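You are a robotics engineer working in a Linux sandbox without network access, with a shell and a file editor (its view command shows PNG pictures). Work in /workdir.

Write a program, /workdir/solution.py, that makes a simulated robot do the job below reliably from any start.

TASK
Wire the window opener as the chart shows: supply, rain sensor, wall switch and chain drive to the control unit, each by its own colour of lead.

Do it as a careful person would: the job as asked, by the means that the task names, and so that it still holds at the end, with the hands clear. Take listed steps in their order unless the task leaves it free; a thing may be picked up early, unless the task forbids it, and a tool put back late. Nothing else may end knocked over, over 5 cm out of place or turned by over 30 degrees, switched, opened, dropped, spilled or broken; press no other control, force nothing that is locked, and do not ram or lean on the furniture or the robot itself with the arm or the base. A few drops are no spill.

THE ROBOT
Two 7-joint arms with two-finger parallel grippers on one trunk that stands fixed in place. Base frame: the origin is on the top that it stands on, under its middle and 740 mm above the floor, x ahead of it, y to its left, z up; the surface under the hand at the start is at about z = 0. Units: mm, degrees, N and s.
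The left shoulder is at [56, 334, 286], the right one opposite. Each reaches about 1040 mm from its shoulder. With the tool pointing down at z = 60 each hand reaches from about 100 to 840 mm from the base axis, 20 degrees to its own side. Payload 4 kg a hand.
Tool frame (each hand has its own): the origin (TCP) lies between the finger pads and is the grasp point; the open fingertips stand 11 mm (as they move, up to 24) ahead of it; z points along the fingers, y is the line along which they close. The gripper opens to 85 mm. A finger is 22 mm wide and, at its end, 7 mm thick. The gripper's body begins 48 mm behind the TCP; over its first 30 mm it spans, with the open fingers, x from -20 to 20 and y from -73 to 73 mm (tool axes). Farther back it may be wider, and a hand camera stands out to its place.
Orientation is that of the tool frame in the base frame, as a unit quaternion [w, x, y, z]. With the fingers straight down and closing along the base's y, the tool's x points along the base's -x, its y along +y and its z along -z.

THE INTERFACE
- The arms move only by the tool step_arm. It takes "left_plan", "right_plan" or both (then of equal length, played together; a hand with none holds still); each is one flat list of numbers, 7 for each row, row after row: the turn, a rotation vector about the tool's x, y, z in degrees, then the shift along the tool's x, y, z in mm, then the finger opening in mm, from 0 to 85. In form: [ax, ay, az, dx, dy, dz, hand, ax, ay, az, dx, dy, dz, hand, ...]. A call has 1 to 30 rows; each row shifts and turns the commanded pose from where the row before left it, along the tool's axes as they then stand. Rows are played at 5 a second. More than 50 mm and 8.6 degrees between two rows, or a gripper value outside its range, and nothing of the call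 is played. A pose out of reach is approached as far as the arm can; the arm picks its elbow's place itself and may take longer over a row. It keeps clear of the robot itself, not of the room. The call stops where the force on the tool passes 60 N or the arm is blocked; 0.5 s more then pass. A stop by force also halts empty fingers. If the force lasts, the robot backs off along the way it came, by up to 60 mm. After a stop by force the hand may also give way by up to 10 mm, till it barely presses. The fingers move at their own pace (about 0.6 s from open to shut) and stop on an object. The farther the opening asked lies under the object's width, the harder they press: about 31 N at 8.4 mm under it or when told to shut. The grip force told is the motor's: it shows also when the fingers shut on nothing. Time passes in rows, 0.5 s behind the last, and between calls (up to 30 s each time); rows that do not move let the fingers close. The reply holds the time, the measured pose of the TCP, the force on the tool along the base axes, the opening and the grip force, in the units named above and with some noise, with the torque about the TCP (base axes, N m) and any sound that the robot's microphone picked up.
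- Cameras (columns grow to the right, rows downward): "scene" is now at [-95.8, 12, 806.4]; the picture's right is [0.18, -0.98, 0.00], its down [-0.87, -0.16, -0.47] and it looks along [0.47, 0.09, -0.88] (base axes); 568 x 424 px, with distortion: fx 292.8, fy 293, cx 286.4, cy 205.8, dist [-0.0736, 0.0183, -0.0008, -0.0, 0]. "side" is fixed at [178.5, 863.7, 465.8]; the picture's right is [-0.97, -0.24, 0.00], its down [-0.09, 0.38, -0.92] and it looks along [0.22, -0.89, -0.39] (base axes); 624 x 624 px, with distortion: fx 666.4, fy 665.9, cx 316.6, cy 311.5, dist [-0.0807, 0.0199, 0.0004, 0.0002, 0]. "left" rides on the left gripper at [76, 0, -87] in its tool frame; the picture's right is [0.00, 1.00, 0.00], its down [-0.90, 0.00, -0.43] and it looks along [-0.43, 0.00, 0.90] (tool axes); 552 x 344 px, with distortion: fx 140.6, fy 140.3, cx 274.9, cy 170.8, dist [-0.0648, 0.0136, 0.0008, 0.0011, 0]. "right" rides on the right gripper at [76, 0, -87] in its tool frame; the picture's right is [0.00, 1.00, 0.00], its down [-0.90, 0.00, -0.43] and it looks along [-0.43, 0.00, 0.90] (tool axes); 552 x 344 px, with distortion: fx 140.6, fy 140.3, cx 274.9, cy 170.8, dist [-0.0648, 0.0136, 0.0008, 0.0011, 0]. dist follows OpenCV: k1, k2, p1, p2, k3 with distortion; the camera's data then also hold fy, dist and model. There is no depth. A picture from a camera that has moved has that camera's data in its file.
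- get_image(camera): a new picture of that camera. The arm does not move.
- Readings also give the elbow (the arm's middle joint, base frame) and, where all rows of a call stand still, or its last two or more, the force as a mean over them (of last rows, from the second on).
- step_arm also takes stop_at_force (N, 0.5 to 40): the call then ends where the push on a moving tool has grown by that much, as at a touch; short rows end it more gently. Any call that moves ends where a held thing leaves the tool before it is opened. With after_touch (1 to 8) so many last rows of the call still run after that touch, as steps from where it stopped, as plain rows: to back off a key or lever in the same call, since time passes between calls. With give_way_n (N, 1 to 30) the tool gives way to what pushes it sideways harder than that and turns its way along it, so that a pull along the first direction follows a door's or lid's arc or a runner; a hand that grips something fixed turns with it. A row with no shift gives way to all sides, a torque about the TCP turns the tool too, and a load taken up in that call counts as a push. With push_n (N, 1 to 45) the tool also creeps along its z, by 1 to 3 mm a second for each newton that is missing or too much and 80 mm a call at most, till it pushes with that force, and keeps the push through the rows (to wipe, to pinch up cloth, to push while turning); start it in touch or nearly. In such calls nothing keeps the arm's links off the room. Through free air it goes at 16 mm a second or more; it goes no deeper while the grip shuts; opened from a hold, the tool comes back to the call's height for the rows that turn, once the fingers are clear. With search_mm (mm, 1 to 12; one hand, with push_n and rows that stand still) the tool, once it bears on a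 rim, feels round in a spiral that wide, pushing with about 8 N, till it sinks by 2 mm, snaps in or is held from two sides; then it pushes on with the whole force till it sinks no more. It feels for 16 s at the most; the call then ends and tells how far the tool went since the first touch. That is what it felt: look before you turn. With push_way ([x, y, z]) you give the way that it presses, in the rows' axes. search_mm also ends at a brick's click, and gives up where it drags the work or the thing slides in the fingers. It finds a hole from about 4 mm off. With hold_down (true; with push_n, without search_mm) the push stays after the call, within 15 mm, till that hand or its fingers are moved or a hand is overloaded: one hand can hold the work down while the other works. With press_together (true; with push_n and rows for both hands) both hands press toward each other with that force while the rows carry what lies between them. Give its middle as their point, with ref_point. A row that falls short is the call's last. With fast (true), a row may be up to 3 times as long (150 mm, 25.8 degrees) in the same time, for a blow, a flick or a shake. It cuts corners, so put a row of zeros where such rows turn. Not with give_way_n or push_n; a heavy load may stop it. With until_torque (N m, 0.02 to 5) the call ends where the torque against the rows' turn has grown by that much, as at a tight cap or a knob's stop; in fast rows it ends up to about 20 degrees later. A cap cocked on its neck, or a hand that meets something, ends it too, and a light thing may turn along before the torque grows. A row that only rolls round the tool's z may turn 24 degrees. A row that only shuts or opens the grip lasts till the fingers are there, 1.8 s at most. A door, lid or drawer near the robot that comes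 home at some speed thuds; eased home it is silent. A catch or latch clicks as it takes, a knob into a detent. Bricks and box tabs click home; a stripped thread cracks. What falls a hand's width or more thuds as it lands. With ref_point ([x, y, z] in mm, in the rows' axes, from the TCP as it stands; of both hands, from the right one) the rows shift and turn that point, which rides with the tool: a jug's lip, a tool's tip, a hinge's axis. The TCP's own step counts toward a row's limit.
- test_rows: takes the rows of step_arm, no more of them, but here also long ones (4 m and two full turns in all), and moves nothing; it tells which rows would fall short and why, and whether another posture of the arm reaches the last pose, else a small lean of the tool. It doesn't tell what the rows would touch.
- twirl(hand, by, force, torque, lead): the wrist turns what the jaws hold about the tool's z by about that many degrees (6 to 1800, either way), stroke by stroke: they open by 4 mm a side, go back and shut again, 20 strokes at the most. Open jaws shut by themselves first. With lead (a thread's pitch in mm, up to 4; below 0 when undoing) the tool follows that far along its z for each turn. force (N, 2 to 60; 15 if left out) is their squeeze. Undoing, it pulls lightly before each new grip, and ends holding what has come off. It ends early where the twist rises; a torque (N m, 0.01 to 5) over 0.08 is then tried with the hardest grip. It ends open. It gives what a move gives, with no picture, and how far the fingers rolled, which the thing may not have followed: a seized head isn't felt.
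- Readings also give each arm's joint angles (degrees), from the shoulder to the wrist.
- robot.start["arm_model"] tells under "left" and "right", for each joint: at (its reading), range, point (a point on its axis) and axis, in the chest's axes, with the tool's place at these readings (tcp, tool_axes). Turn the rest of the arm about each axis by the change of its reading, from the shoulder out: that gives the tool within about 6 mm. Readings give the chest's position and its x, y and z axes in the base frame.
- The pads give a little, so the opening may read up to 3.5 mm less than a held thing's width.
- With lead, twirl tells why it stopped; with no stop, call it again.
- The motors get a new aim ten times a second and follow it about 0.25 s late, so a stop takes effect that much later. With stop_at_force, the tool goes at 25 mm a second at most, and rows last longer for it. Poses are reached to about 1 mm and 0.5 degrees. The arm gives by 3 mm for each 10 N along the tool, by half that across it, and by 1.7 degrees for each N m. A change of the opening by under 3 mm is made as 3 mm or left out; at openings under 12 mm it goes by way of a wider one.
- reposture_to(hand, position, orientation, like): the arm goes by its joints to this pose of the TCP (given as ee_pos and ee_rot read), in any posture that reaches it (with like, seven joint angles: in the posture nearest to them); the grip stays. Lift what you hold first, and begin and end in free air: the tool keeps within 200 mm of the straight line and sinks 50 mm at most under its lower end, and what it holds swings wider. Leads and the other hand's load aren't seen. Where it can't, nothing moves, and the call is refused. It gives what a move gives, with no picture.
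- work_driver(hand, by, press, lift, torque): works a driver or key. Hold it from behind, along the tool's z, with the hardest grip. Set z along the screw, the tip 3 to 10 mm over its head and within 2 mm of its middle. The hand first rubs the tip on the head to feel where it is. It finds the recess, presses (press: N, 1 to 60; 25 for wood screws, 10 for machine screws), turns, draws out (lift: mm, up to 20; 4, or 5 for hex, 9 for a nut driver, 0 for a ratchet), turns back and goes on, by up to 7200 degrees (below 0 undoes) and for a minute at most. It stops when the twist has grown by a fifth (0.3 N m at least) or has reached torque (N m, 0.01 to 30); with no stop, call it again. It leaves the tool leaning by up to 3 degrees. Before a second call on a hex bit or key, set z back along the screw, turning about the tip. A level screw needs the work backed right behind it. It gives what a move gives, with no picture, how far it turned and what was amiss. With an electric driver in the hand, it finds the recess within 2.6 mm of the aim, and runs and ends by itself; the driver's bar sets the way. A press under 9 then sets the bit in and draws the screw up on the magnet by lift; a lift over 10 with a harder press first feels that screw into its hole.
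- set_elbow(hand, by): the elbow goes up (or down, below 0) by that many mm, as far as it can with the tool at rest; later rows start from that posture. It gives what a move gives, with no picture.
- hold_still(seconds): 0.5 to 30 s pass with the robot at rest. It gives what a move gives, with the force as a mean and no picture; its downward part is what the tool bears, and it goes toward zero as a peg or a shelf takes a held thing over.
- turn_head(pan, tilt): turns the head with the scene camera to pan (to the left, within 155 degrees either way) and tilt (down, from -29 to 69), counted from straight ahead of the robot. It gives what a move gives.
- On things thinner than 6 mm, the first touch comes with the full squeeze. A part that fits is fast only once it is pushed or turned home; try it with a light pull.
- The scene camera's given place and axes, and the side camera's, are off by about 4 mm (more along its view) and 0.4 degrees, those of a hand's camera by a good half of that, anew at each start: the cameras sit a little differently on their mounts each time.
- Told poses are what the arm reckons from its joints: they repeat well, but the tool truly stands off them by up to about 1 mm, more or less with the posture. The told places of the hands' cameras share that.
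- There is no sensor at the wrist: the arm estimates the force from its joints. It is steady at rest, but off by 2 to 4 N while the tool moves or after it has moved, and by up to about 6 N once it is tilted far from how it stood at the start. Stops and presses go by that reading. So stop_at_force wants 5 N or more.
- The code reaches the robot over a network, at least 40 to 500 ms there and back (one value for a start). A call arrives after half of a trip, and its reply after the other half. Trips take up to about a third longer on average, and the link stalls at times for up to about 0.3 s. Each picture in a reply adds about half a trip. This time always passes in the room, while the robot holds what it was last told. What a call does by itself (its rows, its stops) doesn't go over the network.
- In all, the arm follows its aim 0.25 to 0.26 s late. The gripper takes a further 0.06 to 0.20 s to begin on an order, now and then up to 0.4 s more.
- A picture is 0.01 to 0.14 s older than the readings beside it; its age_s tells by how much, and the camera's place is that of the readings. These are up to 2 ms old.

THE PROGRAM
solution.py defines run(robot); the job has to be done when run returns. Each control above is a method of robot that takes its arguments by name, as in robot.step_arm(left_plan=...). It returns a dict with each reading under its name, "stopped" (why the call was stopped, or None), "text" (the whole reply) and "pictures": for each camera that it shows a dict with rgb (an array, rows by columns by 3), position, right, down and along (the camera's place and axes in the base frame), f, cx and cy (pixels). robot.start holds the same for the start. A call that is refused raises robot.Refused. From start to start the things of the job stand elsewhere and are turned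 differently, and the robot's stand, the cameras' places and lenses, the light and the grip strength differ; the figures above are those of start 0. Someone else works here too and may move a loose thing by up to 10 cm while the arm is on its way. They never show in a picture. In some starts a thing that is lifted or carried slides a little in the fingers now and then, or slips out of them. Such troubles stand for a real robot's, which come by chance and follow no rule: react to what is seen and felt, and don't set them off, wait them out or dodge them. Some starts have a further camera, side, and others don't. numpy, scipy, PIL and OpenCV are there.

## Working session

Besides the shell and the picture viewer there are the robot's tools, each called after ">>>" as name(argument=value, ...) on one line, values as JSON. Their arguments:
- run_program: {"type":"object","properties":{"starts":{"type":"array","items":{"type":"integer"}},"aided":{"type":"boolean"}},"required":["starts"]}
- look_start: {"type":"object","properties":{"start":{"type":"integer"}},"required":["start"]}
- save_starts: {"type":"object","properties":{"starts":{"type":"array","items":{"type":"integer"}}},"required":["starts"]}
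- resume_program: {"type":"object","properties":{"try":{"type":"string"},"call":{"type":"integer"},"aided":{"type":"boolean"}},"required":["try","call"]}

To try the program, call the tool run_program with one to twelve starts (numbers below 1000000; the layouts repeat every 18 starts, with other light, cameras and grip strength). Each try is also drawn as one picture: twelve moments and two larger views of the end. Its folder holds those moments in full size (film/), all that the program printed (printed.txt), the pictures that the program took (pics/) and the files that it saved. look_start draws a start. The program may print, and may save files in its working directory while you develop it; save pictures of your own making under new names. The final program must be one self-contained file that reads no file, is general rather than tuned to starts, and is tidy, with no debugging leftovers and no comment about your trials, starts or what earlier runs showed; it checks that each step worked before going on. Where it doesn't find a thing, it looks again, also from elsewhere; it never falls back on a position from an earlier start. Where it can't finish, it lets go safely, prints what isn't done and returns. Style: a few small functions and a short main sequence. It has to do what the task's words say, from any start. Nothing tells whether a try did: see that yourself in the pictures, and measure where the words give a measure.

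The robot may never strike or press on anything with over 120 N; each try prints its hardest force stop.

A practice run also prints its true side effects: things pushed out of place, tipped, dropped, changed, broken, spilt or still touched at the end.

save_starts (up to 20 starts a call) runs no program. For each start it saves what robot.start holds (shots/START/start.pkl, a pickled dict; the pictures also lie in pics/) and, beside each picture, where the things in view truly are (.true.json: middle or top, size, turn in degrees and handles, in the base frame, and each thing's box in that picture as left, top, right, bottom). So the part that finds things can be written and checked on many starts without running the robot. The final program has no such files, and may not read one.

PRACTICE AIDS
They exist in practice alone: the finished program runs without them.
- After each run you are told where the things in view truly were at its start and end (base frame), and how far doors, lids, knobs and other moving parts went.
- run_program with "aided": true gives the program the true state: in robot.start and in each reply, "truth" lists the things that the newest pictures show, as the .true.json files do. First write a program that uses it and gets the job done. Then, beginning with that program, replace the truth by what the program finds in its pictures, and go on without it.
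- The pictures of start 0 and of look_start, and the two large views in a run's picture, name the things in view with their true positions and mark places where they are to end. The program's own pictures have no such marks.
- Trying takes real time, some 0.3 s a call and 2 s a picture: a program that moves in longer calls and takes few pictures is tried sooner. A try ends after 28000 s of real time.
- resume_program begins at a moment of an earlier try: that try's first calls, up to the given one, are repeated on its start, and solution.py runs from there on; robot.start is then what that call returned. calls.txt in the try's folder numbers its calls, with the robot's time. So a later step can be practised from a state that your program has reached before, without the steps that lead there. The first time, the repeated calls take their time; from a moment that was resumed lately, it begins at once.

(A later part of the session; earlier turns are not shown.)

```bash
cd /workdir && sed -n 470,940p dev/main.py
```

```text
        return self.play(self.rows(self.unwound(self.pose), self.unwound(pose), step), **options)

    def pause(self):
        self.play([[0] * 6 + [self.opening]])

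    def settle(self, pose, step=40, **options):
        """Moves to a pose and trims the hand onto it."""
        for _ in range(3):
            self.move(pose, step, **options)
            self.pause()
            error = np.abs(np.r_[pose[:3] - self.pose[:3], wrap(pose[3:] - self.pose[3:])]).max()
            if error < .8:
                return
        if error > 2.5:
            raise Setback('the hand did not get to its pose')

    def fingers(self, opening):
        self.opening = opening
        self.play([[0] * 6 + [opening]] * 2)

    def holds_plug(self):
        return 13 < self.gap < 17.5

    def rise(self):
        """Lifts the empty hand clear. If a lead catches on a finger, it gives slack, opens wider and tries anew."""
        for force, aside in zip((8, 8, 8, 10, 14, 20, 28), (0, 0, 25, -50, 50, -50, 25)):
            if self.pose[2] > CLEAR_Z or self.shift((0, 0, CLEAR_Z - self.pose[2]), 8, stop_at_force=force):
                return
            self.shift(self.way((-16, aside, -10)), 6, stop_at_force=10)
            self.fingers(min(85, self.opening + 32))
        raise Halt('a lead is caught on the hand')

    def park(self):
        """Lets go and goes to its home above and beside the work, with the elbow up and the wrist mid-range."""
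        if self.opening == 0:
            self.fingers(24)
        self.rise()
        self.opening = 30
        self.move(self.home)
        if abs(self.joints[2]) > 45 or self.joints[1] < -20 or abs(self.joints[6]) > 60:
            self.reposture()

    def reposture(self):
        x, y, z, w = Rotation.from_matrix(axes(self.home)).as_quat()
        try:
            self.read(self.robot.reposture_to(hand=self.name, position=self.home[:3].tolist(), orientation=[w, x, y, z],
                                              like=[-np.sign(self.shoulder[1]) * self.home[3], 12, 0, 75, 0, 95, 0]))
        except self.robot.Refused:
            self.move(self.home)

    def way(self, vector):
        """Takes a direction from the row's frame to the base frame."""
        return placed((0, 0, self.row[2]), vector)[0]

    def hovering(self, x, y, z, yaw=0, tilt=0):
        """The pose at these coordinates of the row's frame."""
        return np.r_[placed(self.row, (x, y, z))[0], self.row[2] + yaw, 0, tilt]

    def look_from(self, pose):
        self.move(pose)
        self.pause()
        return View(self.robot.get_image(camera=self.name)['pictures'][self.name], self.mount)


# ---------------------------------------------------------------- the job

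class Bench:
    """The row of devices, the arms that can work at it and the sockets that have their plugs."""

    def __init__(self, robot):
        self.robot, self.row, self.sight, self.plugs = robot, None, None, {}
        self.hands = self.arms = [Arm(robot, 'left'), Arm(robot, 'right')]
        self.grips, self.moved = ranked_grips(), Counter()
        self.seated, self.ever_seated, self.refused, self.doubted = set(), set(), set(), set()
        self.snags, self.phantoms = [], []      # where a grip failed, and where a closer look found no plug

    def look(self):
        return View(self.robot.get_image(camera='scene')['pictures']['scene'])

    def locate_row(self):
        """Finds the devices, looking round if need be, and the arms that stand in front of their sockets."""
        self.row = find_row(View(self.robot.start['pictures']['scene']))
        for pan, tilt in product((0, 25, -25), (58, 45)):
            if self.row is None:
                self.robot.turn_head(pan=pan, tilt=tilt)
                self.row = find_row(self.look())
        if self.row is None:
            raise Halt('the devices were not found')
        self.arms = [arm for arm in self.hands if within(self.row, arm.shoulder)[0, 0] < 0]

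    def clear_view(self):
        """Takes both hands home, turns the head to the work and finds the row in that view."""
        for arm in self.hands:
            outward = np.sign(arm.shoulder[1])
            homes = [np.r_[placed((*arm.shoulder[:2], yaw), (380, 0, 430))[0], yaw, 0, 0]
                     for yaw in (22 * outward, -22 * outward)]
            arm.home = next((home for home in homes if within(self.row, home[:3])[0, 0] < CHART[0][0]), homes[0])
            arm.opening = 30
            arm.shift((0, 0, max(0, 380 - arm.pose[2])))
            arm.shift(arm.home[:3] - arm.pose[:3])
            if arm in self.arms:
                arm.reposture()
        x, y, _ = placed(self.row, (-120, 0, 0))[0]
        self.robot.turn_head(pan=float(np.degrees(np.arctan2(y, x + 100))), tilt=60)
        row = find_row(self.look())
        self.row = self.row if row is None else row

    def survey(self, arm):
        """Measures the row with a hand's camera, from opposite sides so that its mount's error shows."""
        views, arm.row = [], self.row
        for x, z in ((-105, 70), (-125, 55)):
            for turn, y in product((80, -80), (140, 0, -140)):
                pose = np.r_[placed(self.row, (x, np.sign(turn) * y - 20, z))[0], self.row[2] + turn, 0, 15]
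                if arm.reaches(pose):
                    if arm.pose[2] > TRAVEL_Z:
                        arm.move(at_height(pose, TRAVEL_Z))
                    views.append(arm.look_from(pose))
            row, mount, holes = fit_sockets(views, self.row) if views else (None, None, 0)
            if holes >= 10:
                arm.row, arm.mount = row, mount
                break
        arm.park()
        return holes >= 10

    def measure_row(self):
        self.arms = [arm for arm in self.arms if self.survey(arm)]
        if not self.arms:
            raise Halt('the sockets were not found')

    def note(self, sight, view, row):
        sight.add(view, row, self.seated, [outline(arm.pose, arm.opening) for arm in self.hands])

    def fits(self, arm, pose, opening):
        """Whether the arm reaches a pose and can come down to it with room round the gripper."""
        if not arm.reaches(pose):
            return False
        points, fixed = outline(pose, opening), [*DEVICES, CHAIN, CHART, *map(seated_box, self.seated)]
        for boxes, local in ((fixed, within(arm.row, points)), ([MAST], points)):
            low, high = np.moveaxis(boxes, 1, 0)[:, :, None]
            if np.all((local < high + 2) & (local > (low - 2) * (1, 1, 0) - (0, 0, 99)), -1).any():
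                return False
        return True

    def on_table(self, arm, grip, place):
        return holding(grip, place_from(arm.row, place), LYING_Z)

    def at_socket(self, arm, grip, socket, short=0):
        """The hand's pose with the held plug's body so far short of the socket's face."""
        return holding(grip, place_from(arm.row, (PLUG[0][0] - short, socket.y, 0)), SOCKET_Z)

    def socket_grip(self, arm, grip, socket):
        """The grip, rolled about the pin so that it can push the plug home, or None."""
        if -8 <= grip.along <= 0 and abs(grip.roll) <= 20 and grip.opening < 30:
            for rolled in (grip._replace(roll=roll) for roll in (0, 12, -12, 24, -24) if abs(roll - grip.roll) <= 32):
                if (self.fits(arm, self.at_socket(arm, rolled, socket), 26)
                        and arm.reaches(self.at_socket(arm, rolled, socket, 40))):
                    return rolled

    def plan(self, arms, place, socket, clutter=lambda along, opening: 0):
        """The way to take a lying plug, if possible one that goes straight on to the socket, or None."""
        stretch = {arm: .004 * arm.reach(self.at_socket(arm, PLAIN_GRIP, socket))[0] for arm in arms}
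        hindrance = {(along, opening): entries(along, opening, clutter)[0][0] + .2 * clutter(along, opening)
                     + 4 * snagged(place, along, self.snags)
                     for along, opening in {(grip.along, grip.opening) for _, grip in self.grips}}
        options = [(cost + stretch[arm] + hindrance[grip.along, grip.opening], arm, grip)
                   for arm, (cost, grip) in product(arms, self.grips)]
        fallback, limit = None, np.inf
        for cost, arm, grip in sorted(options, key=lambda option: option[0]):
            if cost < limit and self.fits(arm, self.on_table(arm, grip, place), grip.opening):
                way = Way(arm, grip, self.socket_grip(arm, grip, socket))
                if way.onward:
                    return way
                fallback, limit = fallback or way, min(limit, cost + 7 + 4 * self.moved[socket])
        return fallback

    def free_spot(self, arm, grip, origin, near, socket):
        """The pose that lays the held plug down near a place, where it is easy to take to its socket."""
        spots = near + np.vstack([grid(range(-210, 121, 15), range(-180, 181, 15), [-near[2] * turn])
                                  for turn in (0, .3, .6, 1)])
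        spots = spots[(-270 < spots[:, 0]) & (spots[:, 0] < -62)]
        things = self.sight.things() - .5 * self.sight.seen[socket.colour] * (socket.colour != 'black')
        crowding = score(self.sight, [(things, grid(range(-28, 29, 4), range(-28, 29, 4), [0]), 1)], spots)
        others = [place[:2] for plugs in self.plugs.values() for place, _ in plugs if apart(place, origin[:2]) > 12]
        crossing = [12 * intrusion(spot, others, 52) + 4 * sum(intrusion(point, others, 28) for point in tail)
                    for spot, tail in zip(spots, placed(spots, grid(range(-100, -39, 20), [0], [0])))]
        backward = np.maximum(-within(near, spots)[:, 0], 0)
        costs = (np.linalg.norm((spots - near) * (1, 1, .7), axis=1) + backward + 1500 * crowding + crossing
                 + np.maximum(spots[:, 0] + 90, 0))
        for spot, roll in product(spots[np.argsort(costs)], (0, grip.roll)):
            pose = self.on_table(arm, grip._replace(roll=roll), spot)
            if self.fits(arm, pose, 40) and any(self.fits(other, self.on_table(other, PLAIN_GRIP, spot), 36)
                                                and self.socket_grip(other, PLAIN_GRIP, socket) for other in self.arms):
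                return pose
        return self.on_table(arm, grip, (min(near[0], -110), near[1], near[2]))

    def scan(self, colour):
        """Looks for plugs all over the table with the hands' cameras."""
        sight = Overhead()
        for arm in self.arms:
            for pose in (arm.hovering(x, y, 170) for x, y in product((-130, -290), range(-300, 301, 150))):
                if self.fits(arm, pose, arm.opening):
                    self.note(sight, arm.look_from(pose), arm.row)
            arm.park()
        return sight.plugs(colour)

    def inspect(self, arm, grip, place, colour):
        """Looks at a plug from above and, till it shows plainly, from the sides; returns it and its clutter."""
        yaw = place[2] + grip.flip
        above = arm.hovering(*placed((*place[:2], yaw), (-35, 0, TRAVEL_Z))[0], yaw, np.clip(grip.tilt, -12, 12))
        sight, things, plugs = Overhead(), None, []
        for pose in (above, *(arm.hovering(place[0] - 70, place[1] + side, 150) for side in (125, -125))):
            if self.fits(arm, pose, arm.opening):
                self.note(sight, arm.look_from(pose), arm.row)
                things = sight.things() if things is None else things
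                plugs = [plug for plug in sight.plugs(colour, place, (60, 60)) if apart(plug.place, place[:2]) < 32]
                if plugs and plugs[0].match > PLAIN_MATCH:
                    break
        if not plugs:
            self.phantoms.append(place[:2])
            raise Setback('the plug is not where it was seen')
        return plugs[0], sight.clutter(things, plugs[0].place, list(self.snags))

    def straddle(self, arm, grip, place, entry):
        """Brings the open fingers down at the entry and from there along a lying plug to the grip."""
        pose = self.on_table(arm, grip._replace(along=entry), place)
        arm.opening = grip.opening
        arm.settle(at_height(pose, TRAVEL_Z - 15))
        arm.settle(at_height(pose, pose[2] + 40), 15)
        if not arm.move(pose, 2, stop_at_force=8):
            arm.shift((0, 0, 1.5))
        if arm.pose[2] - pose[2] > 6:
            raise Setback('the fingers came down on something')
        if entry != grip.along:
            arm.move(at_height(self.on_table(arm, grip, place), arm.pose[2]), 3, stop_at_force=10)

    def pick(self, arm, grip, place, clutter, flatten):
        """Takes a lying plug, if asked pressed flat on the table, and lifts it; returns the grip as it turned out.

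        A plug that has a cable across its nose is drawn back from under it first.
        """
        entry = next(at for _, at in entries(grip.along, grip.opening, clutter)
                     if at == grip.along or not grip.flip % 180
                     and self.fits(arm, self.on_table(arm, grip._replace(along=at), place), grip.opening))
        covered = entry <= grip.along <= 0 and max(clutter(14, 21), clutter(grip.along, 21) * (entry < grip.along)) > 7
        self.snags += list(placed(place, grid([entry, grip.along], [0], [0]))[:, :2])
        self.phantoms.clear()
        self.straddle(arm, grip, place, entry)
        if flatten:
            arm.shift((0, 0, 8))
            arm.fingers(13)
            arm.shift((0, 0, -21), 1.5, stop_at_force=26)
        arm.fingers(0)
        drawn = self.on_table(arm, grip._replace(along=grip.along - 35), place)
        grip = grip._replace(depth=(LYING_Z - arm.pose[2]) / axes(arm.pose)[2, 2])
        if covered and self.fits(arm, drawn, 20):
            arm.move(at_height(drawn, arm.pose[2] + 6), 5, stop_at_force=10)
        if arm.gap < 1.5 or not arm.shift((0, 0, 55), 8, stop_at_force=12) or arm.gap < 1.5:
            raise Setback('the plug did not come up with the hand')
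        del self.snags[-2:]
        return grip._replace(flip=180 * (abs(grip.flip) > 90))

    def tug(self, arm, place, colour):
        """Draws a plug that the fingers can't get at into the open by its cable."""
        self.snags = [snag for snag in self.snags if apart(place, snag) > 45]
        for spot, flip in product(self.sight.cable(colour, place), (0, 180)):
            grip = low_grip(0, flip, 0, 0, 34)
            start, end = (self.on_table(arm, grip._replace(along=along), spot) for along in (0, -70))
            if not snagged(spot, 0, self.snags) and all(self.fits(arm, pose, grip.opening) for pose in (start, end)):
                self.snags.append(spot[:2])
                self.straddle(arm, grip, spot, 0)
                arm.fingers(0)
                return arm.move(at_height(end, end[2] + 8), 5, stop_at_force=7)
        raise Setback('the hand cannot get at the plug or its cable')

    def lay(self, arm, pose):
        """Lays the held plug down at a pose, or short of it if its lead holds it back."""
        if arm.move(at_height(pose, pose[2] + 40), 12, stop_at_force=12):
            arm.move(pose, 3, stop_at_force=8)
        else:
            arm.move(at_height(arm.pose, pose[2]), 3, stop_at_force=8)
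        arm.fingers(38 if self.fits(arm, arm.pose, 38) else 24)

    def press(self, arm, home, rest):
        """Pushes on, square and yielding sideways, till the plug sticks or has snapped and bottomed out.

        Returns the hardest push.
        """
        ahead, hardest, limit = arm.way((1, 0, 0)), 0, 42
        for _ in range(16):
            load = (rest - arm.force) @ ahead
            hardest = max(hardest, load)
            if load > limit or arm.gap < 1.5 or (arm.pose - home)[:3] @ ahead > (8 if arm.snapped else 4):
                break
            limit = 18 if arm.snapped else limit
            sideways = np.clip(.35 * (arm.force - rest + load * ahead), -2, 2)
            if not arm.move(np.r_[arm.pose[:3] + 4 * ahead + sideways, home[3:]], 1):
                return hardest
        arm.shift(-GIVE * max(load, 0) * ahead, 3)
        return hardest

    def press_from_behind(self, arm, grip, socket):
        """Takes a plug that sticks in its socket behind its shoulder and presses it home; returns the push."""
        grip = grip._replace(along=-25, depth=17)
        for short in (8, 14, 20):
            arm.fingers(22)
            arm.settle(self.at_socket(arm, grip, socket, short), 5, stop_at_force=10)
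            arm.fingers(0)
            if not arm.holds_plug():
                break
        return self.press(arm, self.at_socket(arm, grip, socket), arm.force)

    def insert(self, arm, grip, socket):
        """Carries the held plug to its socket and pushes it in till it snaps home."""
        ready, home = self.at_socket(arm, grip, socket, socket.pin + 5), self.at_socket(arm, grip, socket)
        before = self.at_socket(arm, grip, socket, socket.pin + 25)
        if not (arm.move(at_height(before, before[2] + 25), 12, stop_at_force=15)
                and arm.move(before, 10) and arm.holds_plug()):
            raise Setback('the plug slipped or its lead caught')
        ahead, rest = arm.way((1, 0, 0)), arm.force
        arm.settle(ready, 10, stop_at_force=10)
        arm.shift((socket.pin + 8) * ahead, 1, stop_at_force=12)
        if not arm.snapped and (home - arm.pose)[:3] @ ahead > socket.pin / 2 + 3:
            arm.play([[0] * 6 + [0]] * 5, push_n=14, search_mm=6, push_way=(ahead @ axes(arm.pose)).tolist())
        if arm.snapped or arm.sank or (home - arm.pose)[:3] @ ahead < socket.pin - 1:
            if self.press(arm, home, rest) > 15 and not arm.snapped and (home - arm.pose)[:3] @ ahead < socket.pin - 6:
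                self.press_from_behind(arm, grip, socket)
        if not arm.snapped:
            arm.shift(-(socket.pin + 20) * ahead, 3)
            if not arm.holds_plug():
                self.doubted.add(socket)
            raise Setback('the plug did not snap in')

    def release(self, arm):
        """Lets go of a seated plug and backs away along its cable."""
        arm.fingers(24)
        arm.shift(arm.way((-36, 0, 0)), 6, stop_at_force=10)

    def handle(self, way, seen, socket):
        """Takes a plug to its socket or, if that can't be done from where it lies, to a better spot."""
        arm = way.arm
        (place, match), clutter = self.inspect(arm, way.grip, seen, socket.colour)
        way = self.plan([arm], place, socket, clutter)
        if not way or sum(apart(place, self.snags) < 45) > 5:
            return self.tug(arm, place, socket.colour)
        askew = match < PLAIN_MATCH or socket in self.refused
        grip = self.pick(arm, way.grip, place, clutter, flatten=way.onward and askew)
        if not (way.onward and arm.holds_plug()):
            self.moved[socket] += 1
            return self.lay(arm, self.free_spot(arm, grip, seen, place, socket))
        grip, arm.snapped = grip._replace(roll=way.onward.roll), False
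        try:
            self.insert(arm, grip, socket)
        except Setback:
            if not arm.snapped:
                self.refused.add(socket)
                if arm.gap > 1.5:
                    self.lay(arm, self.free_spot(arm, grip, seen, np.array([-110, socket.y, 0]), socket))
                raise
        self.seated.add(socket)
        self.release(arm)

    def choose(self, sockets):
        """The next plug of a lead, its socket and the way to take it.

        The plug nearer the row goes first, and to the socket farther from its mate, so that the mate
        isn't dragged under it.
        """
        def real(plugs):
            return [plug for plug in plugs if not any(apart(plug.place, self.phantoms) < 15)][:len(sockets)]

        plugs, options = real(self.plugs[sockets[0].colour]) or real(self.scan(sockets[0].colour)), []
        if not plugs:
            self.phantoms.clear()
            raise NoPlug('no loose plug was found')
        for (place, match), mate in zip(plugs, plugs[::-1]):
            socket = max(sockets, key=lambda socket: abs(socket.y - mate.place[1]))
            handiest = min(self.arms, key=lambda arm: abs(arm.reach(arm.hovering(*place[:2], TRAVEL_Z))[0] - 450))
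            way = self.plan(self.arms, place, socket) or Way(handiest, PLAIN_GRIP._replace(flip=-place[2]), None)
            rank = sum(apart(place, self.snags) < 30) // 4, match < .8, not way.onward, -place[0]
            options.append((rank, way, place, socket))
        return min(options, key=lambda option: option[0])[1:]

    def advance(self, sockets):
        """One step with a lead, after which the hand is clear."""
        way, place, socket = self.choose(sockets)
        try:
            self.handle(way, place, socket)
        finally:
            way.arm.park()

    def recheck(self, socket):
        """Presses on whatever stands in a socket. A plug that bears the push but has never snapped is drawn out."""
        self.seated.discard(socket)
        for arm in self.arms:
            if grip := self.socket_grip(arm, PLAIN_GRIP, socket):
                arm.snapped = False
                arm.move(at_height(self.at_socket(arm, grip, socket, 29), TRAVEL_Z))
                with suppress(Setback):
                    borne = self.press_from_behind(arm, grip, socket) > 20
                    if arm.snapped or borne and socket in self.ever_seated:
                        self.seated.add(socket)
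                    elif borne:
                        arm.shift(arm.way((-70, 0, 0)), 3)
                        arm.shift((0, 0, -25), 3, stop_at_force=8)
                    self.release(arm)
                return arm.park()

    def open_sockets(self):
        """Takes stock. A plug is pressed anew if it may be in part way, and all are if one was heard to pop out.

        A socket is also open again if it looks empty and a plug too many lies about.
        """
        self.ever_seated |= self.seated
        for arm in self.arms:
            if arm.popped:
                self.doubted, arm.popped = self.doubted | self.seated, False
        while self.doubted:
            self.recheck(self.doubted.pop())
        view, self.sight = self.look(), Overhead()
        self.note(self.sight, view, self.row)
        self.plugs = {colour: self.sight.plugs(colour) for colour in self.sight.seen}
        for socket in list(self.seated):
            loose = sum(plug.match > .8 for plug in self.plugs[socket.colour])
            plugged = sum(other.colour == socket.colour for other in self.seated)
            if loose + plugged > 2 and looks_empty(view, self.row, socket):
                self.seated.remove(socket)
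        return [socket for socket in SOCKETS if socket not in self.seated]


def wire(bench):
    """Takes the leads in their order; one that keeps failing is put off till the others are done."""
    tries = Counter()
    while todo := [socket for socket in bench.open_sockets() if tries[socket.colour] < 24]:
        colour = min(todo, key=lambda socket: tries[socket.colour] // 12).colour
        sockets = [socket for socket in todo if socket.colour == colour]
        tries[colour] += 1
        try:
            bench.advance(sockets)
        except NoPlug as setback:
            print(f'{colour} lead: {setback}')
            tries[colour] += 5
            bench.doubted.update(sockets)
        except Setback as setback:
            print(f'{colour} lead: {setback}')


def run(robot):
    bench = Bench(robot)
    try:
        bench.locate_row()
        bench.clear_view()
        bench.measure_row()
        wire(bench)
    except (Halt, robot.Refused) as trouble:
        print(f'stopped: {trouble}')
    for socket in SOCKETS:
        if socket not in bench.seated:
            print(f'not done: the {socket.colour} lead is not plugged into {socket.name}')
```

```bash
cd /workdir && sed -i 's/arm.shift(arm.way((-70, 0, 0)), 3)/arm.shift(arm.way((-45, 0, 0)), 3)/' dev/main.py && awk 'length>120{print FILENAME": "FNR}' dev/main.py; python3 -m py_compile dev/main.py && cp dev/main.py dev/main_v12.py && cp dev/main.py solution.py && md5sum solution.py dev/main_v12.py && grep -n "open(\|import \|truth" solution.py
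```

```text
f71462119f491f3441589e36326ee5d9  solution.py
f71462119f491f3441589e36326ee5d9  dev/main_v12.py
9:from collections import Counter, namedtuple
10:from contextlib import suppress
11:from functools import cache
12:from itertools import product
14:import cv2
15:import numpy as np
16:from scipy.optimize import least_squares
17:from scipy.spatial.transform import Rotation
```

>>> run_program(starts=[300,301,302,303,304,305,306,307,308,309,310,311])

```text
start 300: the program ran to its end; ended at 619 s after 275 calls; force stops 0; side effects: none; picture: runs/037_start300/film.png
truly, at the start (base frame, mm): red lead middle [240.0, 154.0, 3.0]; red plug middle [196.0, 29.0, 8.0], turned -102.0 degrees; red plug middle [243.0, 21.0, 8.0], turned -97.0 degrees; blue lead middle [363.0, 180.0, 3.0]; blue plug middle [319.0, 52.0, 8.0], turned -81.0 degrees; blue plug middle [366.0, 44.0, 8.0], turned -108.0 degrees; yellow lead middle [359.0, -211.0, 3.0]; yellow plug middle [305.0, -87.0, 8.0], turned -77.0 degrees; yellow plug middle [352.0, -76.0, 8.0], turned -72.0 degrees; black lead middle [239.0, -201.0, 3.0]; black plug middle [196.0, -76.0, 8.0], turned -102.0 degrees; black plug middle [243.0, -68.0, 8.0], turned -78.0 degrees
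truly, at the end (base frame, mm): red lead middle [307.0, 201.0, 17.0]; red plug middle [425.0, 87.0, 38.0], turned -160.0 degrees; red plug middle [425.0, 300.0, 38.0], turned -93.0 degrees; blue lead middle [300.0, 115.0, 17.0]; blue plug middle [427.0, 39.0, 38.0], turned -174.0 degrees; blue plug middle [427.0, 185.0, 38.0], turned -112.0 degrees; yellow lead middle [351.0, -128.0, 18.0]; yellow plug middle [427.0, -150.0, 38.0], turned -24.0 degrees; yellow plug middle [427.0, -9.0, 38.0], turned 2.0 degrees; black lead middle [304.0, -156.0, 17.0]; black plug middle [425.0, -57.0, 38.0], turned 88.0 degrees; black plug middle [425.0, -255.0, 38.0], turned -29.0 degrees

start 301: the program ran to its end; ended at 763 s after 350 calls; force stops 0; side effects: none; picture: runs/037_start301/film.png
truly, at the start (base frame, mm): red lead middle [254.0, 167.0, 3.0]; red plug middle [196.0, 47.0, 8.0], turned 154.0 degrees; red plug middle [242.0, 36.0, 8.0], turned -166.0 degrees; blue lead middle [265.0, 253.0, 4.0]; blue plug middle [291.0, 121.0, 8.0], turned -62.0 degrees; blue plug middle [337.0, 138.0, 8.0], turned 58.0 degrees; yellow lead middle [400.0, -269.0, 3.0]; yellow plug middle [337.0, -157.0, 8.0], turned -67.0 degrees; yellow plug middle [378.0, -132.0, 8.0], turned 28.0 degrees; black lead middle [258.0, -277.0, 3.0]; black plug middle [231.0, -147.0, 8.0], turned -109.0 degrees; black plug middle [279.0, -146.0, 8.0], turned -86.0 degrees
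truly, at the end (base frame, mm): red lead middle [307.0, 198.0, 17.0]; red plug middle [425.0, 87.0, 38.0], turned -178.0 degrees; red plug middle [425.0, 300.0, 38.0], turned -91.0 degrees; blue lead middle [325.0, 143.0, 20.0]; blue plug middle [427.0, 185.0, 38.0], turned 129.0 degrees; blue plug middle [427.0, 39.0, 38.0], turned 103.0 degrees; yellow lead middle [353.0, -74.0, 31.0]; yellow plug middle [427.0, -150.0, 38.0], turned 3.0 degrees; yellow plug middle [427.0, -9.0, 38.0], turned -4.0 degrees; black lead middle [319.0, -156.0, 20.0]; black plug middle [425.0, -255.0, 38.0], turned -29.0 degrees; black plug middle [425.0, -57.0, 38.0], turned -88.0 degrees

start 302: the program ran to its end; ended at 1029 s after 523 calls; force stops 0; side effects: none; picture: runs/037_start302/film.png
truly, at the start (base frame, mm): red lead middle [229.0, 299.0, 3.0]; red plug middle [233.0, 166.0, 8.0], turned -81.0 degrees; red plug middle [280.0, 177.0, 8.0], turned -76.0 degrees; blue lead middle [349.0, 306.0, 3.0]; blue plug middle [356.0, 171.0, 8.0], turned -59.0 degrees; blue plug middle [402.0, 182.0, 8.0], turned -86.0 degrees; yellow lead middle [359.0, -277.0, 3.0]; yellow plug middle [361.0, -142.0, 8.0], turned -101.0 degrees; yellow plug middle [408.0, -151.0, 8.0], turned -96.0 degrees; black lead middle [258.0, -156.0, 3.0]; black plug middle [225.0, -27.0, 8.0], turned -107.0 degrees; black plug middle [273.0, -24.0, 8.0], turned -83.0 degrees; tape roll middle [670.0, -520.0, 20.0], turned -90.0 degrees
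truly, at the end (base frame, mm): red lead middle [306.0, 194.0, 14.0]; red plug middle [424.0, 87.0, 37.0], turned -174.0 degrees; red plug middle [425.0, 300.0, 38.0], turned -133.0 degrees; blue lead middle [346.0, 89.0, 19.0]; blue plug middle [390.0, 21.0, 34.0], turned -72.0 degrees; blue plug middle [427.0, 39.0, 38.0], turned -97.0 degrees; yellow lead middle [318.0, -95.0, 17.0]; yellow plug middle [427.0, -150.0, 38.0], turned 65.0 degrees; yellow plug middle [427.0, -9.0, 38.0], turned 84.0 degrees; black lead middle [304.0, -157.0, 18.0]; black plug middle [425.0, -57.0, 38.0], turned 36.0 degrees; black plug middle [425.0, -255.0, 38.0], turned 4.0 degrees
blue lead: the fingers came down on something
blue lead: the plug is not where it was seen
blue lead: no loose plug was found
blue lead: the plug is not where it was seen
blue lead: no loose plug was found
blue lead: the plug is not where it was seen
blue lead: no loose plug was found
not done: the blue lead is not plugged into rain sensor

start 303: the program ran to its end; ended at 601 s after 275 calls; force stops 0; side effects: none; picture: runs/037_start303/film.png
truly, at the start (base frame, mm): red lead middle [188.0, 260.0, 3.0]; red plug middle [167.0, 129.0, 8.0], turned -92.0 degrees; red plug middle [215.0, 130.0, 8.0], turned -87.0 degrees; blue lead middle [321.0, 279.0, 3.0]; blue plug middle [346.0, 146.0, 8.0], turned -52.0 degrees; blue plug middle [391.0, 163.0, 8.0], turned -79.0 degrees; yellow lead middle [364.0, -263.0, 3.0]; yellow plug middle [355.0, -128.0, 8.0], turned -100.0 degrees; yellow plug middle [403.0, -133.0, 8.0], turned -92.0 degrees; black lead middle [304.0, -56.0, 3.0]; black plug middle [242.0, 56.0, 8.0], turned -79.0 degrees; black plug middle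 [284.0, 79.0, 8.0], turned 104.0 degrees
truly, at the end (base frame, mm): red lead middle [351.0, 198.0, 36.0]; red plug middle [424.0, 136.0, 38.0], turned -94.0 degrees; red plug middle [425.0, 350.0, 38.0], turned -90.0 degrees; blue lead middle [299.0, 164.0, 17.0]; blue plug middle [427.0, 89.0, 38.0], turned 113.0 degrees; blue plug middle [427.0, 235.0, 38.0], turned 160.0 degrees; yellow lead middle [364.0, -84.0, 18.0]; yellow plug middle [427.0, -100.0, 38.0], turned 13.0 degrees; yellow plug middle [427.0, 41.0, 38.0], turned 82.0 degrees; black lead middle [304.0, -99.0, 17.0]; black plug middle [425.0, -7.0, 38.0], turned 141.0 degrees; black plug middle [424.0, -205.0, 37.0], turned 14.0 degrees

start 304: the program ran to its end; ended at 600 s after 264 calls; force stops 0; side effects: none; picture: runs/037_start304/film.png
truly, at the start (base frame, mm): red lead middle [276.0, 210.0, 3.0]; red plug middle [229.0, 86.0, 8.0], turned -103.0 degrees; red plug middle [276.0, 77.0, 8.0], turned -98.0 degrees; blue lead middle [397.0, 254.0, 3.0]; blue plug middle [334.0, 141.0, 8.0], turned -106.0 degrees; blue plug middle [376.0, 118.0, 8.0], turned 178.0 degrees; yellow lead middle [313.0, -194.0, 3.0]; yellow plug middle [347.0, -61.0, 8.0], turned -64.0 degrees; yellow plug middle [389.0, -84.0, 8.0], turned -157.0 degrees; black lead middle [284.0, -279.0, 4.0]; black plug middle [202.0, -166.0, 8.0], turned 129.0 degrees; black plug middle [256.0, -155.0, 8.0], turned -59.0 degrees
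truly, at the end (base frame, mm): red lead middle [306.0, 191.0, 17.0]; red plug middle [425.0, 87.0, 38.0], turned 91.0 degrees; red plug middle [425.0, 300.0, 38.0], turned -91.0 degrees; blue lead middle [314.0, 129.0, 20.0]; blue plug middle [427.0, 185.0, 38.0], turned 127.0 degrees; blue plug middle [427.0, 39.0, 38.0], turned 96.0 degrees; yellow lead middle [299.0, -78.0, 16.0]; yellow plug middle [427.0, -9.0, 38.0], turned 57.0 degrees; yellow plug middle [427.0, -150.0, 38.0], turned 34.0 degrees; black lead middle [324.0, -158.0, 22.0]; black plug middle [425.0, -255.0, 38.0], turned 1.0 degrees; black plug middle [424.0, -57.0, 39.0], turned 177.0 degrees

start 305: the program ran to its end; ended at 715 s after 285 calls; force stops 0; side effects: none; picture: runs/037_start305/film.png
truly, at the start (base frame, mm): red lead middle [239.0, 297.0, 3.0]; red plug middle [200.0, 170.0, 8.0], turned -99.0 degrees; red plug middle [248.0, 165.0, 8.0], turned -95.0 degrees; blue lead middle [310.0, 250.0, 3.0]; blue plug middle [302.0, 115.0, 8.0], turned -66.0 degrees; blue plug middle [349.0, 120.0, 8.0], turned -93.0 degrees; yellow lead middle [282.0, -147.0, 3.0]; yellow plug middle [300.0, -13.0, 8.0], turned -108.0 degrees; yellow plug middle [346.0, -28.0, 8.0], turned -103.0 degrees; black lead middle [216.0, -40.0, 3.0]; black plug middle [189.0, 90.0, 8.0], turned 93.0 degrees; black plug middle [237.0, 91.0, 8.0], turned 90.0 degrees
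truly, at the end (base frame, mm): red lead middle [306.0, 294.0, 17.0]; red plug middle [425.0, 187.0, 38.0], turned -117.0 degrees; red plug middle [425.0, 400.0, 38.0], turned -90.0 degrees; blue lead middle [299.0, 215.0, 17.0]; blue plug middle [427.0, 139.0, 38.0], turned -112.0 degrees; blue plug middle [427.0, 285.0, 38.0], turned -92.0 degrees; yellow lead middle [317.0, 7.0, 18.0]; yellow plug middle [427.0, -50.0, 38.0], turned 81.0 degrees; yellow plug middle [427.0, 91.0, 38.0], turned -12.0 degrees; black lead middle [304.0, -57.0, 18.0]; black plug middle [425.0, 43.0, 38.0], turned 21.0 degrees; black plug middle [425.0, -155.0, 38.0], turned 40.0 degrees

start 306: the program ran to its end; ended at 795 s after 341 calls; force stops 0; side effects: none; picture: runs/037_start306/film.png
truly, at the start (base frame, mm): red lead middle [286.0, 201.0, 3.0]; red plug middle [210.0, 95.0, 8.0], turned 67.0 degrees; red plug middle [251.0, 71.0, 8.0], turned 65.0 degrees; blue lead middle [382.0, 362.0, 3.0]; blue plug middle [359.0, 228.0, 8.0], turned -72.0 degrees; blue plug middle [407.0, 229.0, 8.0], turned -99.0 degrees; yellow lead middle [399.0, -51.0, 3.0]; yellow plug middle [334.0, 60.0, 8.0], turned -76.0 degrees; yellow plug middle [375.0, 85.0, 8.0], turned 30.0 degrees; black lead middle [187.0, -174.0, 3.0]; black plug middle [176.0, -41.0, 8.0], turned -116.0 degrees; black plug middle [223.0, -46.0, 8.0], turned -93.0 degrees
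truly, at the end (base frame, mm): red lead middle [309.0, 240.0, 13.0]; red plug middle [424.0, 137.0, 37.0], turned -168.0 degrees; red plug middle [425.0, 350.0, 38.0], turned 96.0 degrees; blue lead middle [326.0, 180.0, 13.0]; blue plug middle [427.0, 235.0, 38.0], turned 27.0 degrees; blue plug middle [427.0, 89.0, 38.0], turned 95.0 degrees; yellow lead middle [311.0, -37.0, 16.0]; yellow plug middle [427.0, -100.0, 38.0], turned 51.0 degrees; yellow plug middle [427.0, 41.0, 38.0], turned -22.0 degrees; black lead middle [303.0, -106.0, 17.0]; black plug middle [425.0, -7.0, 38.0], turned -20.0 degrees; black plug middle [424.0, -205.0, 37.0], turned -4.0 degrees
blue lead: the hand did not get to its pose

start 307: the program ran to its end; ended at 639 s after 278 calls; force stops 0; side effects: none; picture: runs/037_start307/film.png
truly, at the start (base frame, mm): red lead middle [204.0, 280.0, 3.0]; red plug middle [188.0, 148.0, 8.0], turned -90.0 degrees; red plug middle [236.0, 151.0, 8.0], turned -85.0 degrees; blue lead middle [365.0, 247.0, 3.0]; blue plug middle [351.0, 113.0, 8.0], turned 45.0 degrees; blue plug middle [399.0, 116.0, 8.0], turned -95.0 degrees; yellow lead middle [307.0, -92.0, 3.0]; yellow plug middle [305.0, 46.0, 8.0], turned -167.0 degrees; yellow plug middle [351.0, 31.0, 8.0], turned -94.0 degrees; black lead middle [243.0, -167.0, 3.0]; black plug middle [232.0, -35.0, 8.0], turned -116.0 degrees; black plug middle [279.0, -39.0, 8.0], turned -91.0 degrees
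truly, at the end (base frame, mm): red lead middle [316.0, 307.0, 16.0]; red plug middle [425.0, 187.0, 38.0], turned -90.0 degrees; red plug middle [425.0, 400.0, 38.0], turned -93.0 degrees; blue lead middle [371.0, 250.0, 15.0]; blue plug middle [427.0, 139.0, 38.0], turned 99.0 degrees; blue plug middle [427.0, 285.0, 38.0], turned -89.0 degrees; yellow lead middle [325.0, -34.0, 18.0]; yellow plug middle [427.0, 91.0, 38.0], turned -38.0 degrees; yellow plug middle [427.0, -50.0, 38.0], turned 34.0 degrees; black lead middle [304.0, -56.0, 16.0]; black plug middle [424.0, 43.0, 37.0], turned -3.0 degrees; black plug middle [425.0, -155.0, 38.0], turned 33.0 degrees

start 308: the program ran to its end; ended at 621 s after 280 calls; force stops 0; side effects: none; picture: runs/037_start308/film.png
truly, at the start (base frame, mm): red lead middle [210.0, 164.0, 3.0]; red plug middle [235.0, 33.0, 8.0], turned -72.0 degrees; red plug middle [279.0, 51.0, 8.0], turned -67.0 degrees; blue lead middle [375.0, 249.0, 3.0]; blue plug middle [336.0, 119.0, 8.0], turned -79.0 degrees; blue plug middle [384.0, 114.0, 8.0], turned -106.0 degrees; yellow lead middle [354.0, -184.0, 3.0]; yellow plug middle [321.0, -53.0, 8.0], turned -87.0 degrees; yellow plug middle [369.0, -49.0, 8.0], turned -82.0 degrees; black lead middle [207.0, -292.0, 3.0]; black plug middle [216.0, -159.0, 8.0], turned -125.0 degrees; black plug middle [263.0, -171.0, 8.0], turned -101.0 degrees
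truly, at the end (base frame, mm): red lead middle [307.0, 200.0, 16.0]; red plug middle [425.0, 87.0, 38.0], turned -175.0 degrees; red plug middle [425.0, 300.0, 38.0], turned -93.0 degrees; blue lead middle [328.0, 146.0, 20.0]; blue plug middle [427.0, 185.0, 38.0], turned 97.0 degrees; blue plug middle [427.0, 39.0, 38.0], turned 169.0 degrees; yellow lead middle [299.0, -80.0, 18.0]; yellow plug middle [427.0, -9.0, 38.0], turned -21.0 degrees; yellow plug middle [427.0, -150.0, 38.0], turned 89.0 degrees; black lead middle [365.0, -199.0, 20.0]; black plug middle [425.0, -255.0, 38.0], turned -90.0 degrees; black plug middle [425.0, -57.0, 38.0], turned -11.0 degrees

start 309: the program ran to its end; ended at 812 s after 309 calls; force stops 0; side effects: none; picture: runs/037_start309/film.png
truly, at the start (base frame, mm): red lead middle [232.0, 225.0, 3.0]; red plug middle [176.0, 105.0, 8.0], turned -108.0 degrees; red plug middle [222.0, 92.0, 8.0], turned -103.0 degrees; blue lead middle [342.0, 161.0, 3.0]; blue plug middle [308.0, 30.0, 8.0], turned -77.0 degrees; blue plug middle [356.0, 26.0, 8.0], turned -104.0 degrees; yellow lead middle [397.0, -265.0, 3.0]; yellow plug middle [344.0, -141.0, 8.0], turned -70.0 degrees; yellow plug middle [391.0, -130.0, 8.0], turned 58.0 degrees; black lead middle [316.0, -259.0, 4.0]; black plug middle [228.0, -171.0, 8.0], turned 1.0 degrees; black plug middle [236.0, -149.0, 8.0], turned 45.0 degrees
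truly, at the end (base frame, mm): red lead middle [306.0, 198.0, 17.0]; red plug middle [425.0, 87.0, 38.0], turned -155.0 degrees; red plug middle [425.0, 300.0, 38.0], turned -92.0 degrees; blue lead middle [299.0, 114.0, 17.0]; blue plug middle [427.0, 39.0, 38.0], turned 70.0 degrees; blue plug middle [427.0, 185.0, 38.0], turned -142.0 degrees; yellow lead middle [318.0, -88.0, 16.0]; yellow plug middle [427.0, -150.0, 38.0], turned 47.0 degrees; yellow plug middle [427.0, -9.0, 38.0], turned 86.0 degrees; black lead middle [376.0, -169.0, 18.0]; black plug middle [425.0, -255.0, 38.0], turned -46.0 degrees; black plug middle [425.0, -57.0, 38.0], turned -21.0 degrees

start 310: the program ran to its end; ended at 640 s after 268 calls; force stops 0; side effects: none; picture: runs/037_start310/film.png
truly, at the start (base frame, mm): red lead middle [181.0, 90.0, 3.0]; red plug middle [210.0, -40.0, 8.0], turned 101.0 degrees; red plug middle [255.0, -21.0, 8.0], turned -65.0 degrees; blue lead middle [390.0, 214.0, 3.0]; blue plug middle [317.0, 107.0, 8.0], turned -109.0 degrees; blue plug middle [356.0, 80.0, 8.0], turned 168.0 degrees; yellow lead middle [320.0, -255.0, 3.0]; yellow plug middle [349.0, -123.0, 8.0], turned -110.0 degrees; yellow plug middle [392.0, -142.0, 8.0], turned -105.0 degrees; black lead middle [257.0, -245.0, 5.0]; black plug middle [175.0, -145.0, 8.0], turned -84.0 degrees; black plug middle [216.0, -115.0, 8.0], turned 46.0 degrees
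truly, at the end (base frame, mm): red lead middle [306.0, 140.0, 15.0]; red plug middle [425.0, 37.0, 38.0], turned 154.0 degrees; red plug middle [424.0, 250.0, 37.0], turned -175.0 degrees; blue lead middle [319.0, 83.0, 20.0]; blue plug middle [427.0, 135.0, 38.0], turned 150.0 degrees; blue plug middle [427.0, -11.0, 38.0], turned 118.0 degrees; yellow lead middle [321.0, -175.0, 17.0]; yellow plug middle [427.0, -59.0, 38.0], turned 43.0 degrees; yellow plug middle [427.0, -200.0, 38.0], turned 70.0 degrees; black lead middle [319.0, -214.0, 16.0]; black plug middle [425.0, -107.0, 38.0], turned 29.0 degrees; black plug middle [424.0, -305.0, 38.0], turned -87.0 degrees

start 311: the program ran to its end; ended at 753 s after 302 calls; force stops 0; side effects: none; picture: runs/037_start311/film.png
truly, at the start (base frame, mm): red lead middle [315.0, -225.0, 3.0]; red plug middle [434.0, -166.0, 8.0], turned 34.0 degrees; red plug middle [405.0, -127.0, 8.0], turned 39.0 degrees; blue lead middle [399.0, -5.0, 3.0]; blue plug middle [533.0, -28.0, 8.0], turned 18.0 degrees; blue plug middle [532.0, 20.0, 8.0], turned -9.0 degrees; yellow lead middle [769.0, 16.0, 3.0]; yellow plug middle [651.0, -48.0, 8.0], turned 18.0 degrees; yellow plug middle [635.0, -3.0, 8.0], turned 23.0 degrees; black lead middle [722.0, -117.0, 3.0]; black plug middle [602.0, -175.0, 8.0], turned -5.0 degrees; black plug middle [589.0, -129.0, 8.0], turned 18.0 degrees
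truly, at the end (base frame, mm): red lead middle [354.0, -44.0, 16.0]; red plug middle [463.0, 75.0, 38.0], turned -98.0 degrees; red plug middle [250.0, 75.0, 38.0], turned -137.0 degrees; blue lead middle [436.0, -51.0, 17.0]; blue plug middle [511.0, 77.0, 38.0], turned -116.0 degrees; blue plug middle [365.0, 77.0, 38.0], turned -168.0 degrees; yellow lead middle [685.0, 20.0, 18.0]; yellow plug middle [700.0, 77.0, 38.0], turned 3.0 degrees; yellow plug middle [559.0, 77.0, 38.0], turned 5.0 degrees; black lead middle [708.0, -46.0, 15.0]; black plug middle [607.0, 74.0, 37.0], turned 91.0 degrees; black plug middle [805.0, 74.0, 37.0], turned 5.0 degrees
yellow lead: the fingers came down on something
yellow lead: the fingers came down on something
```

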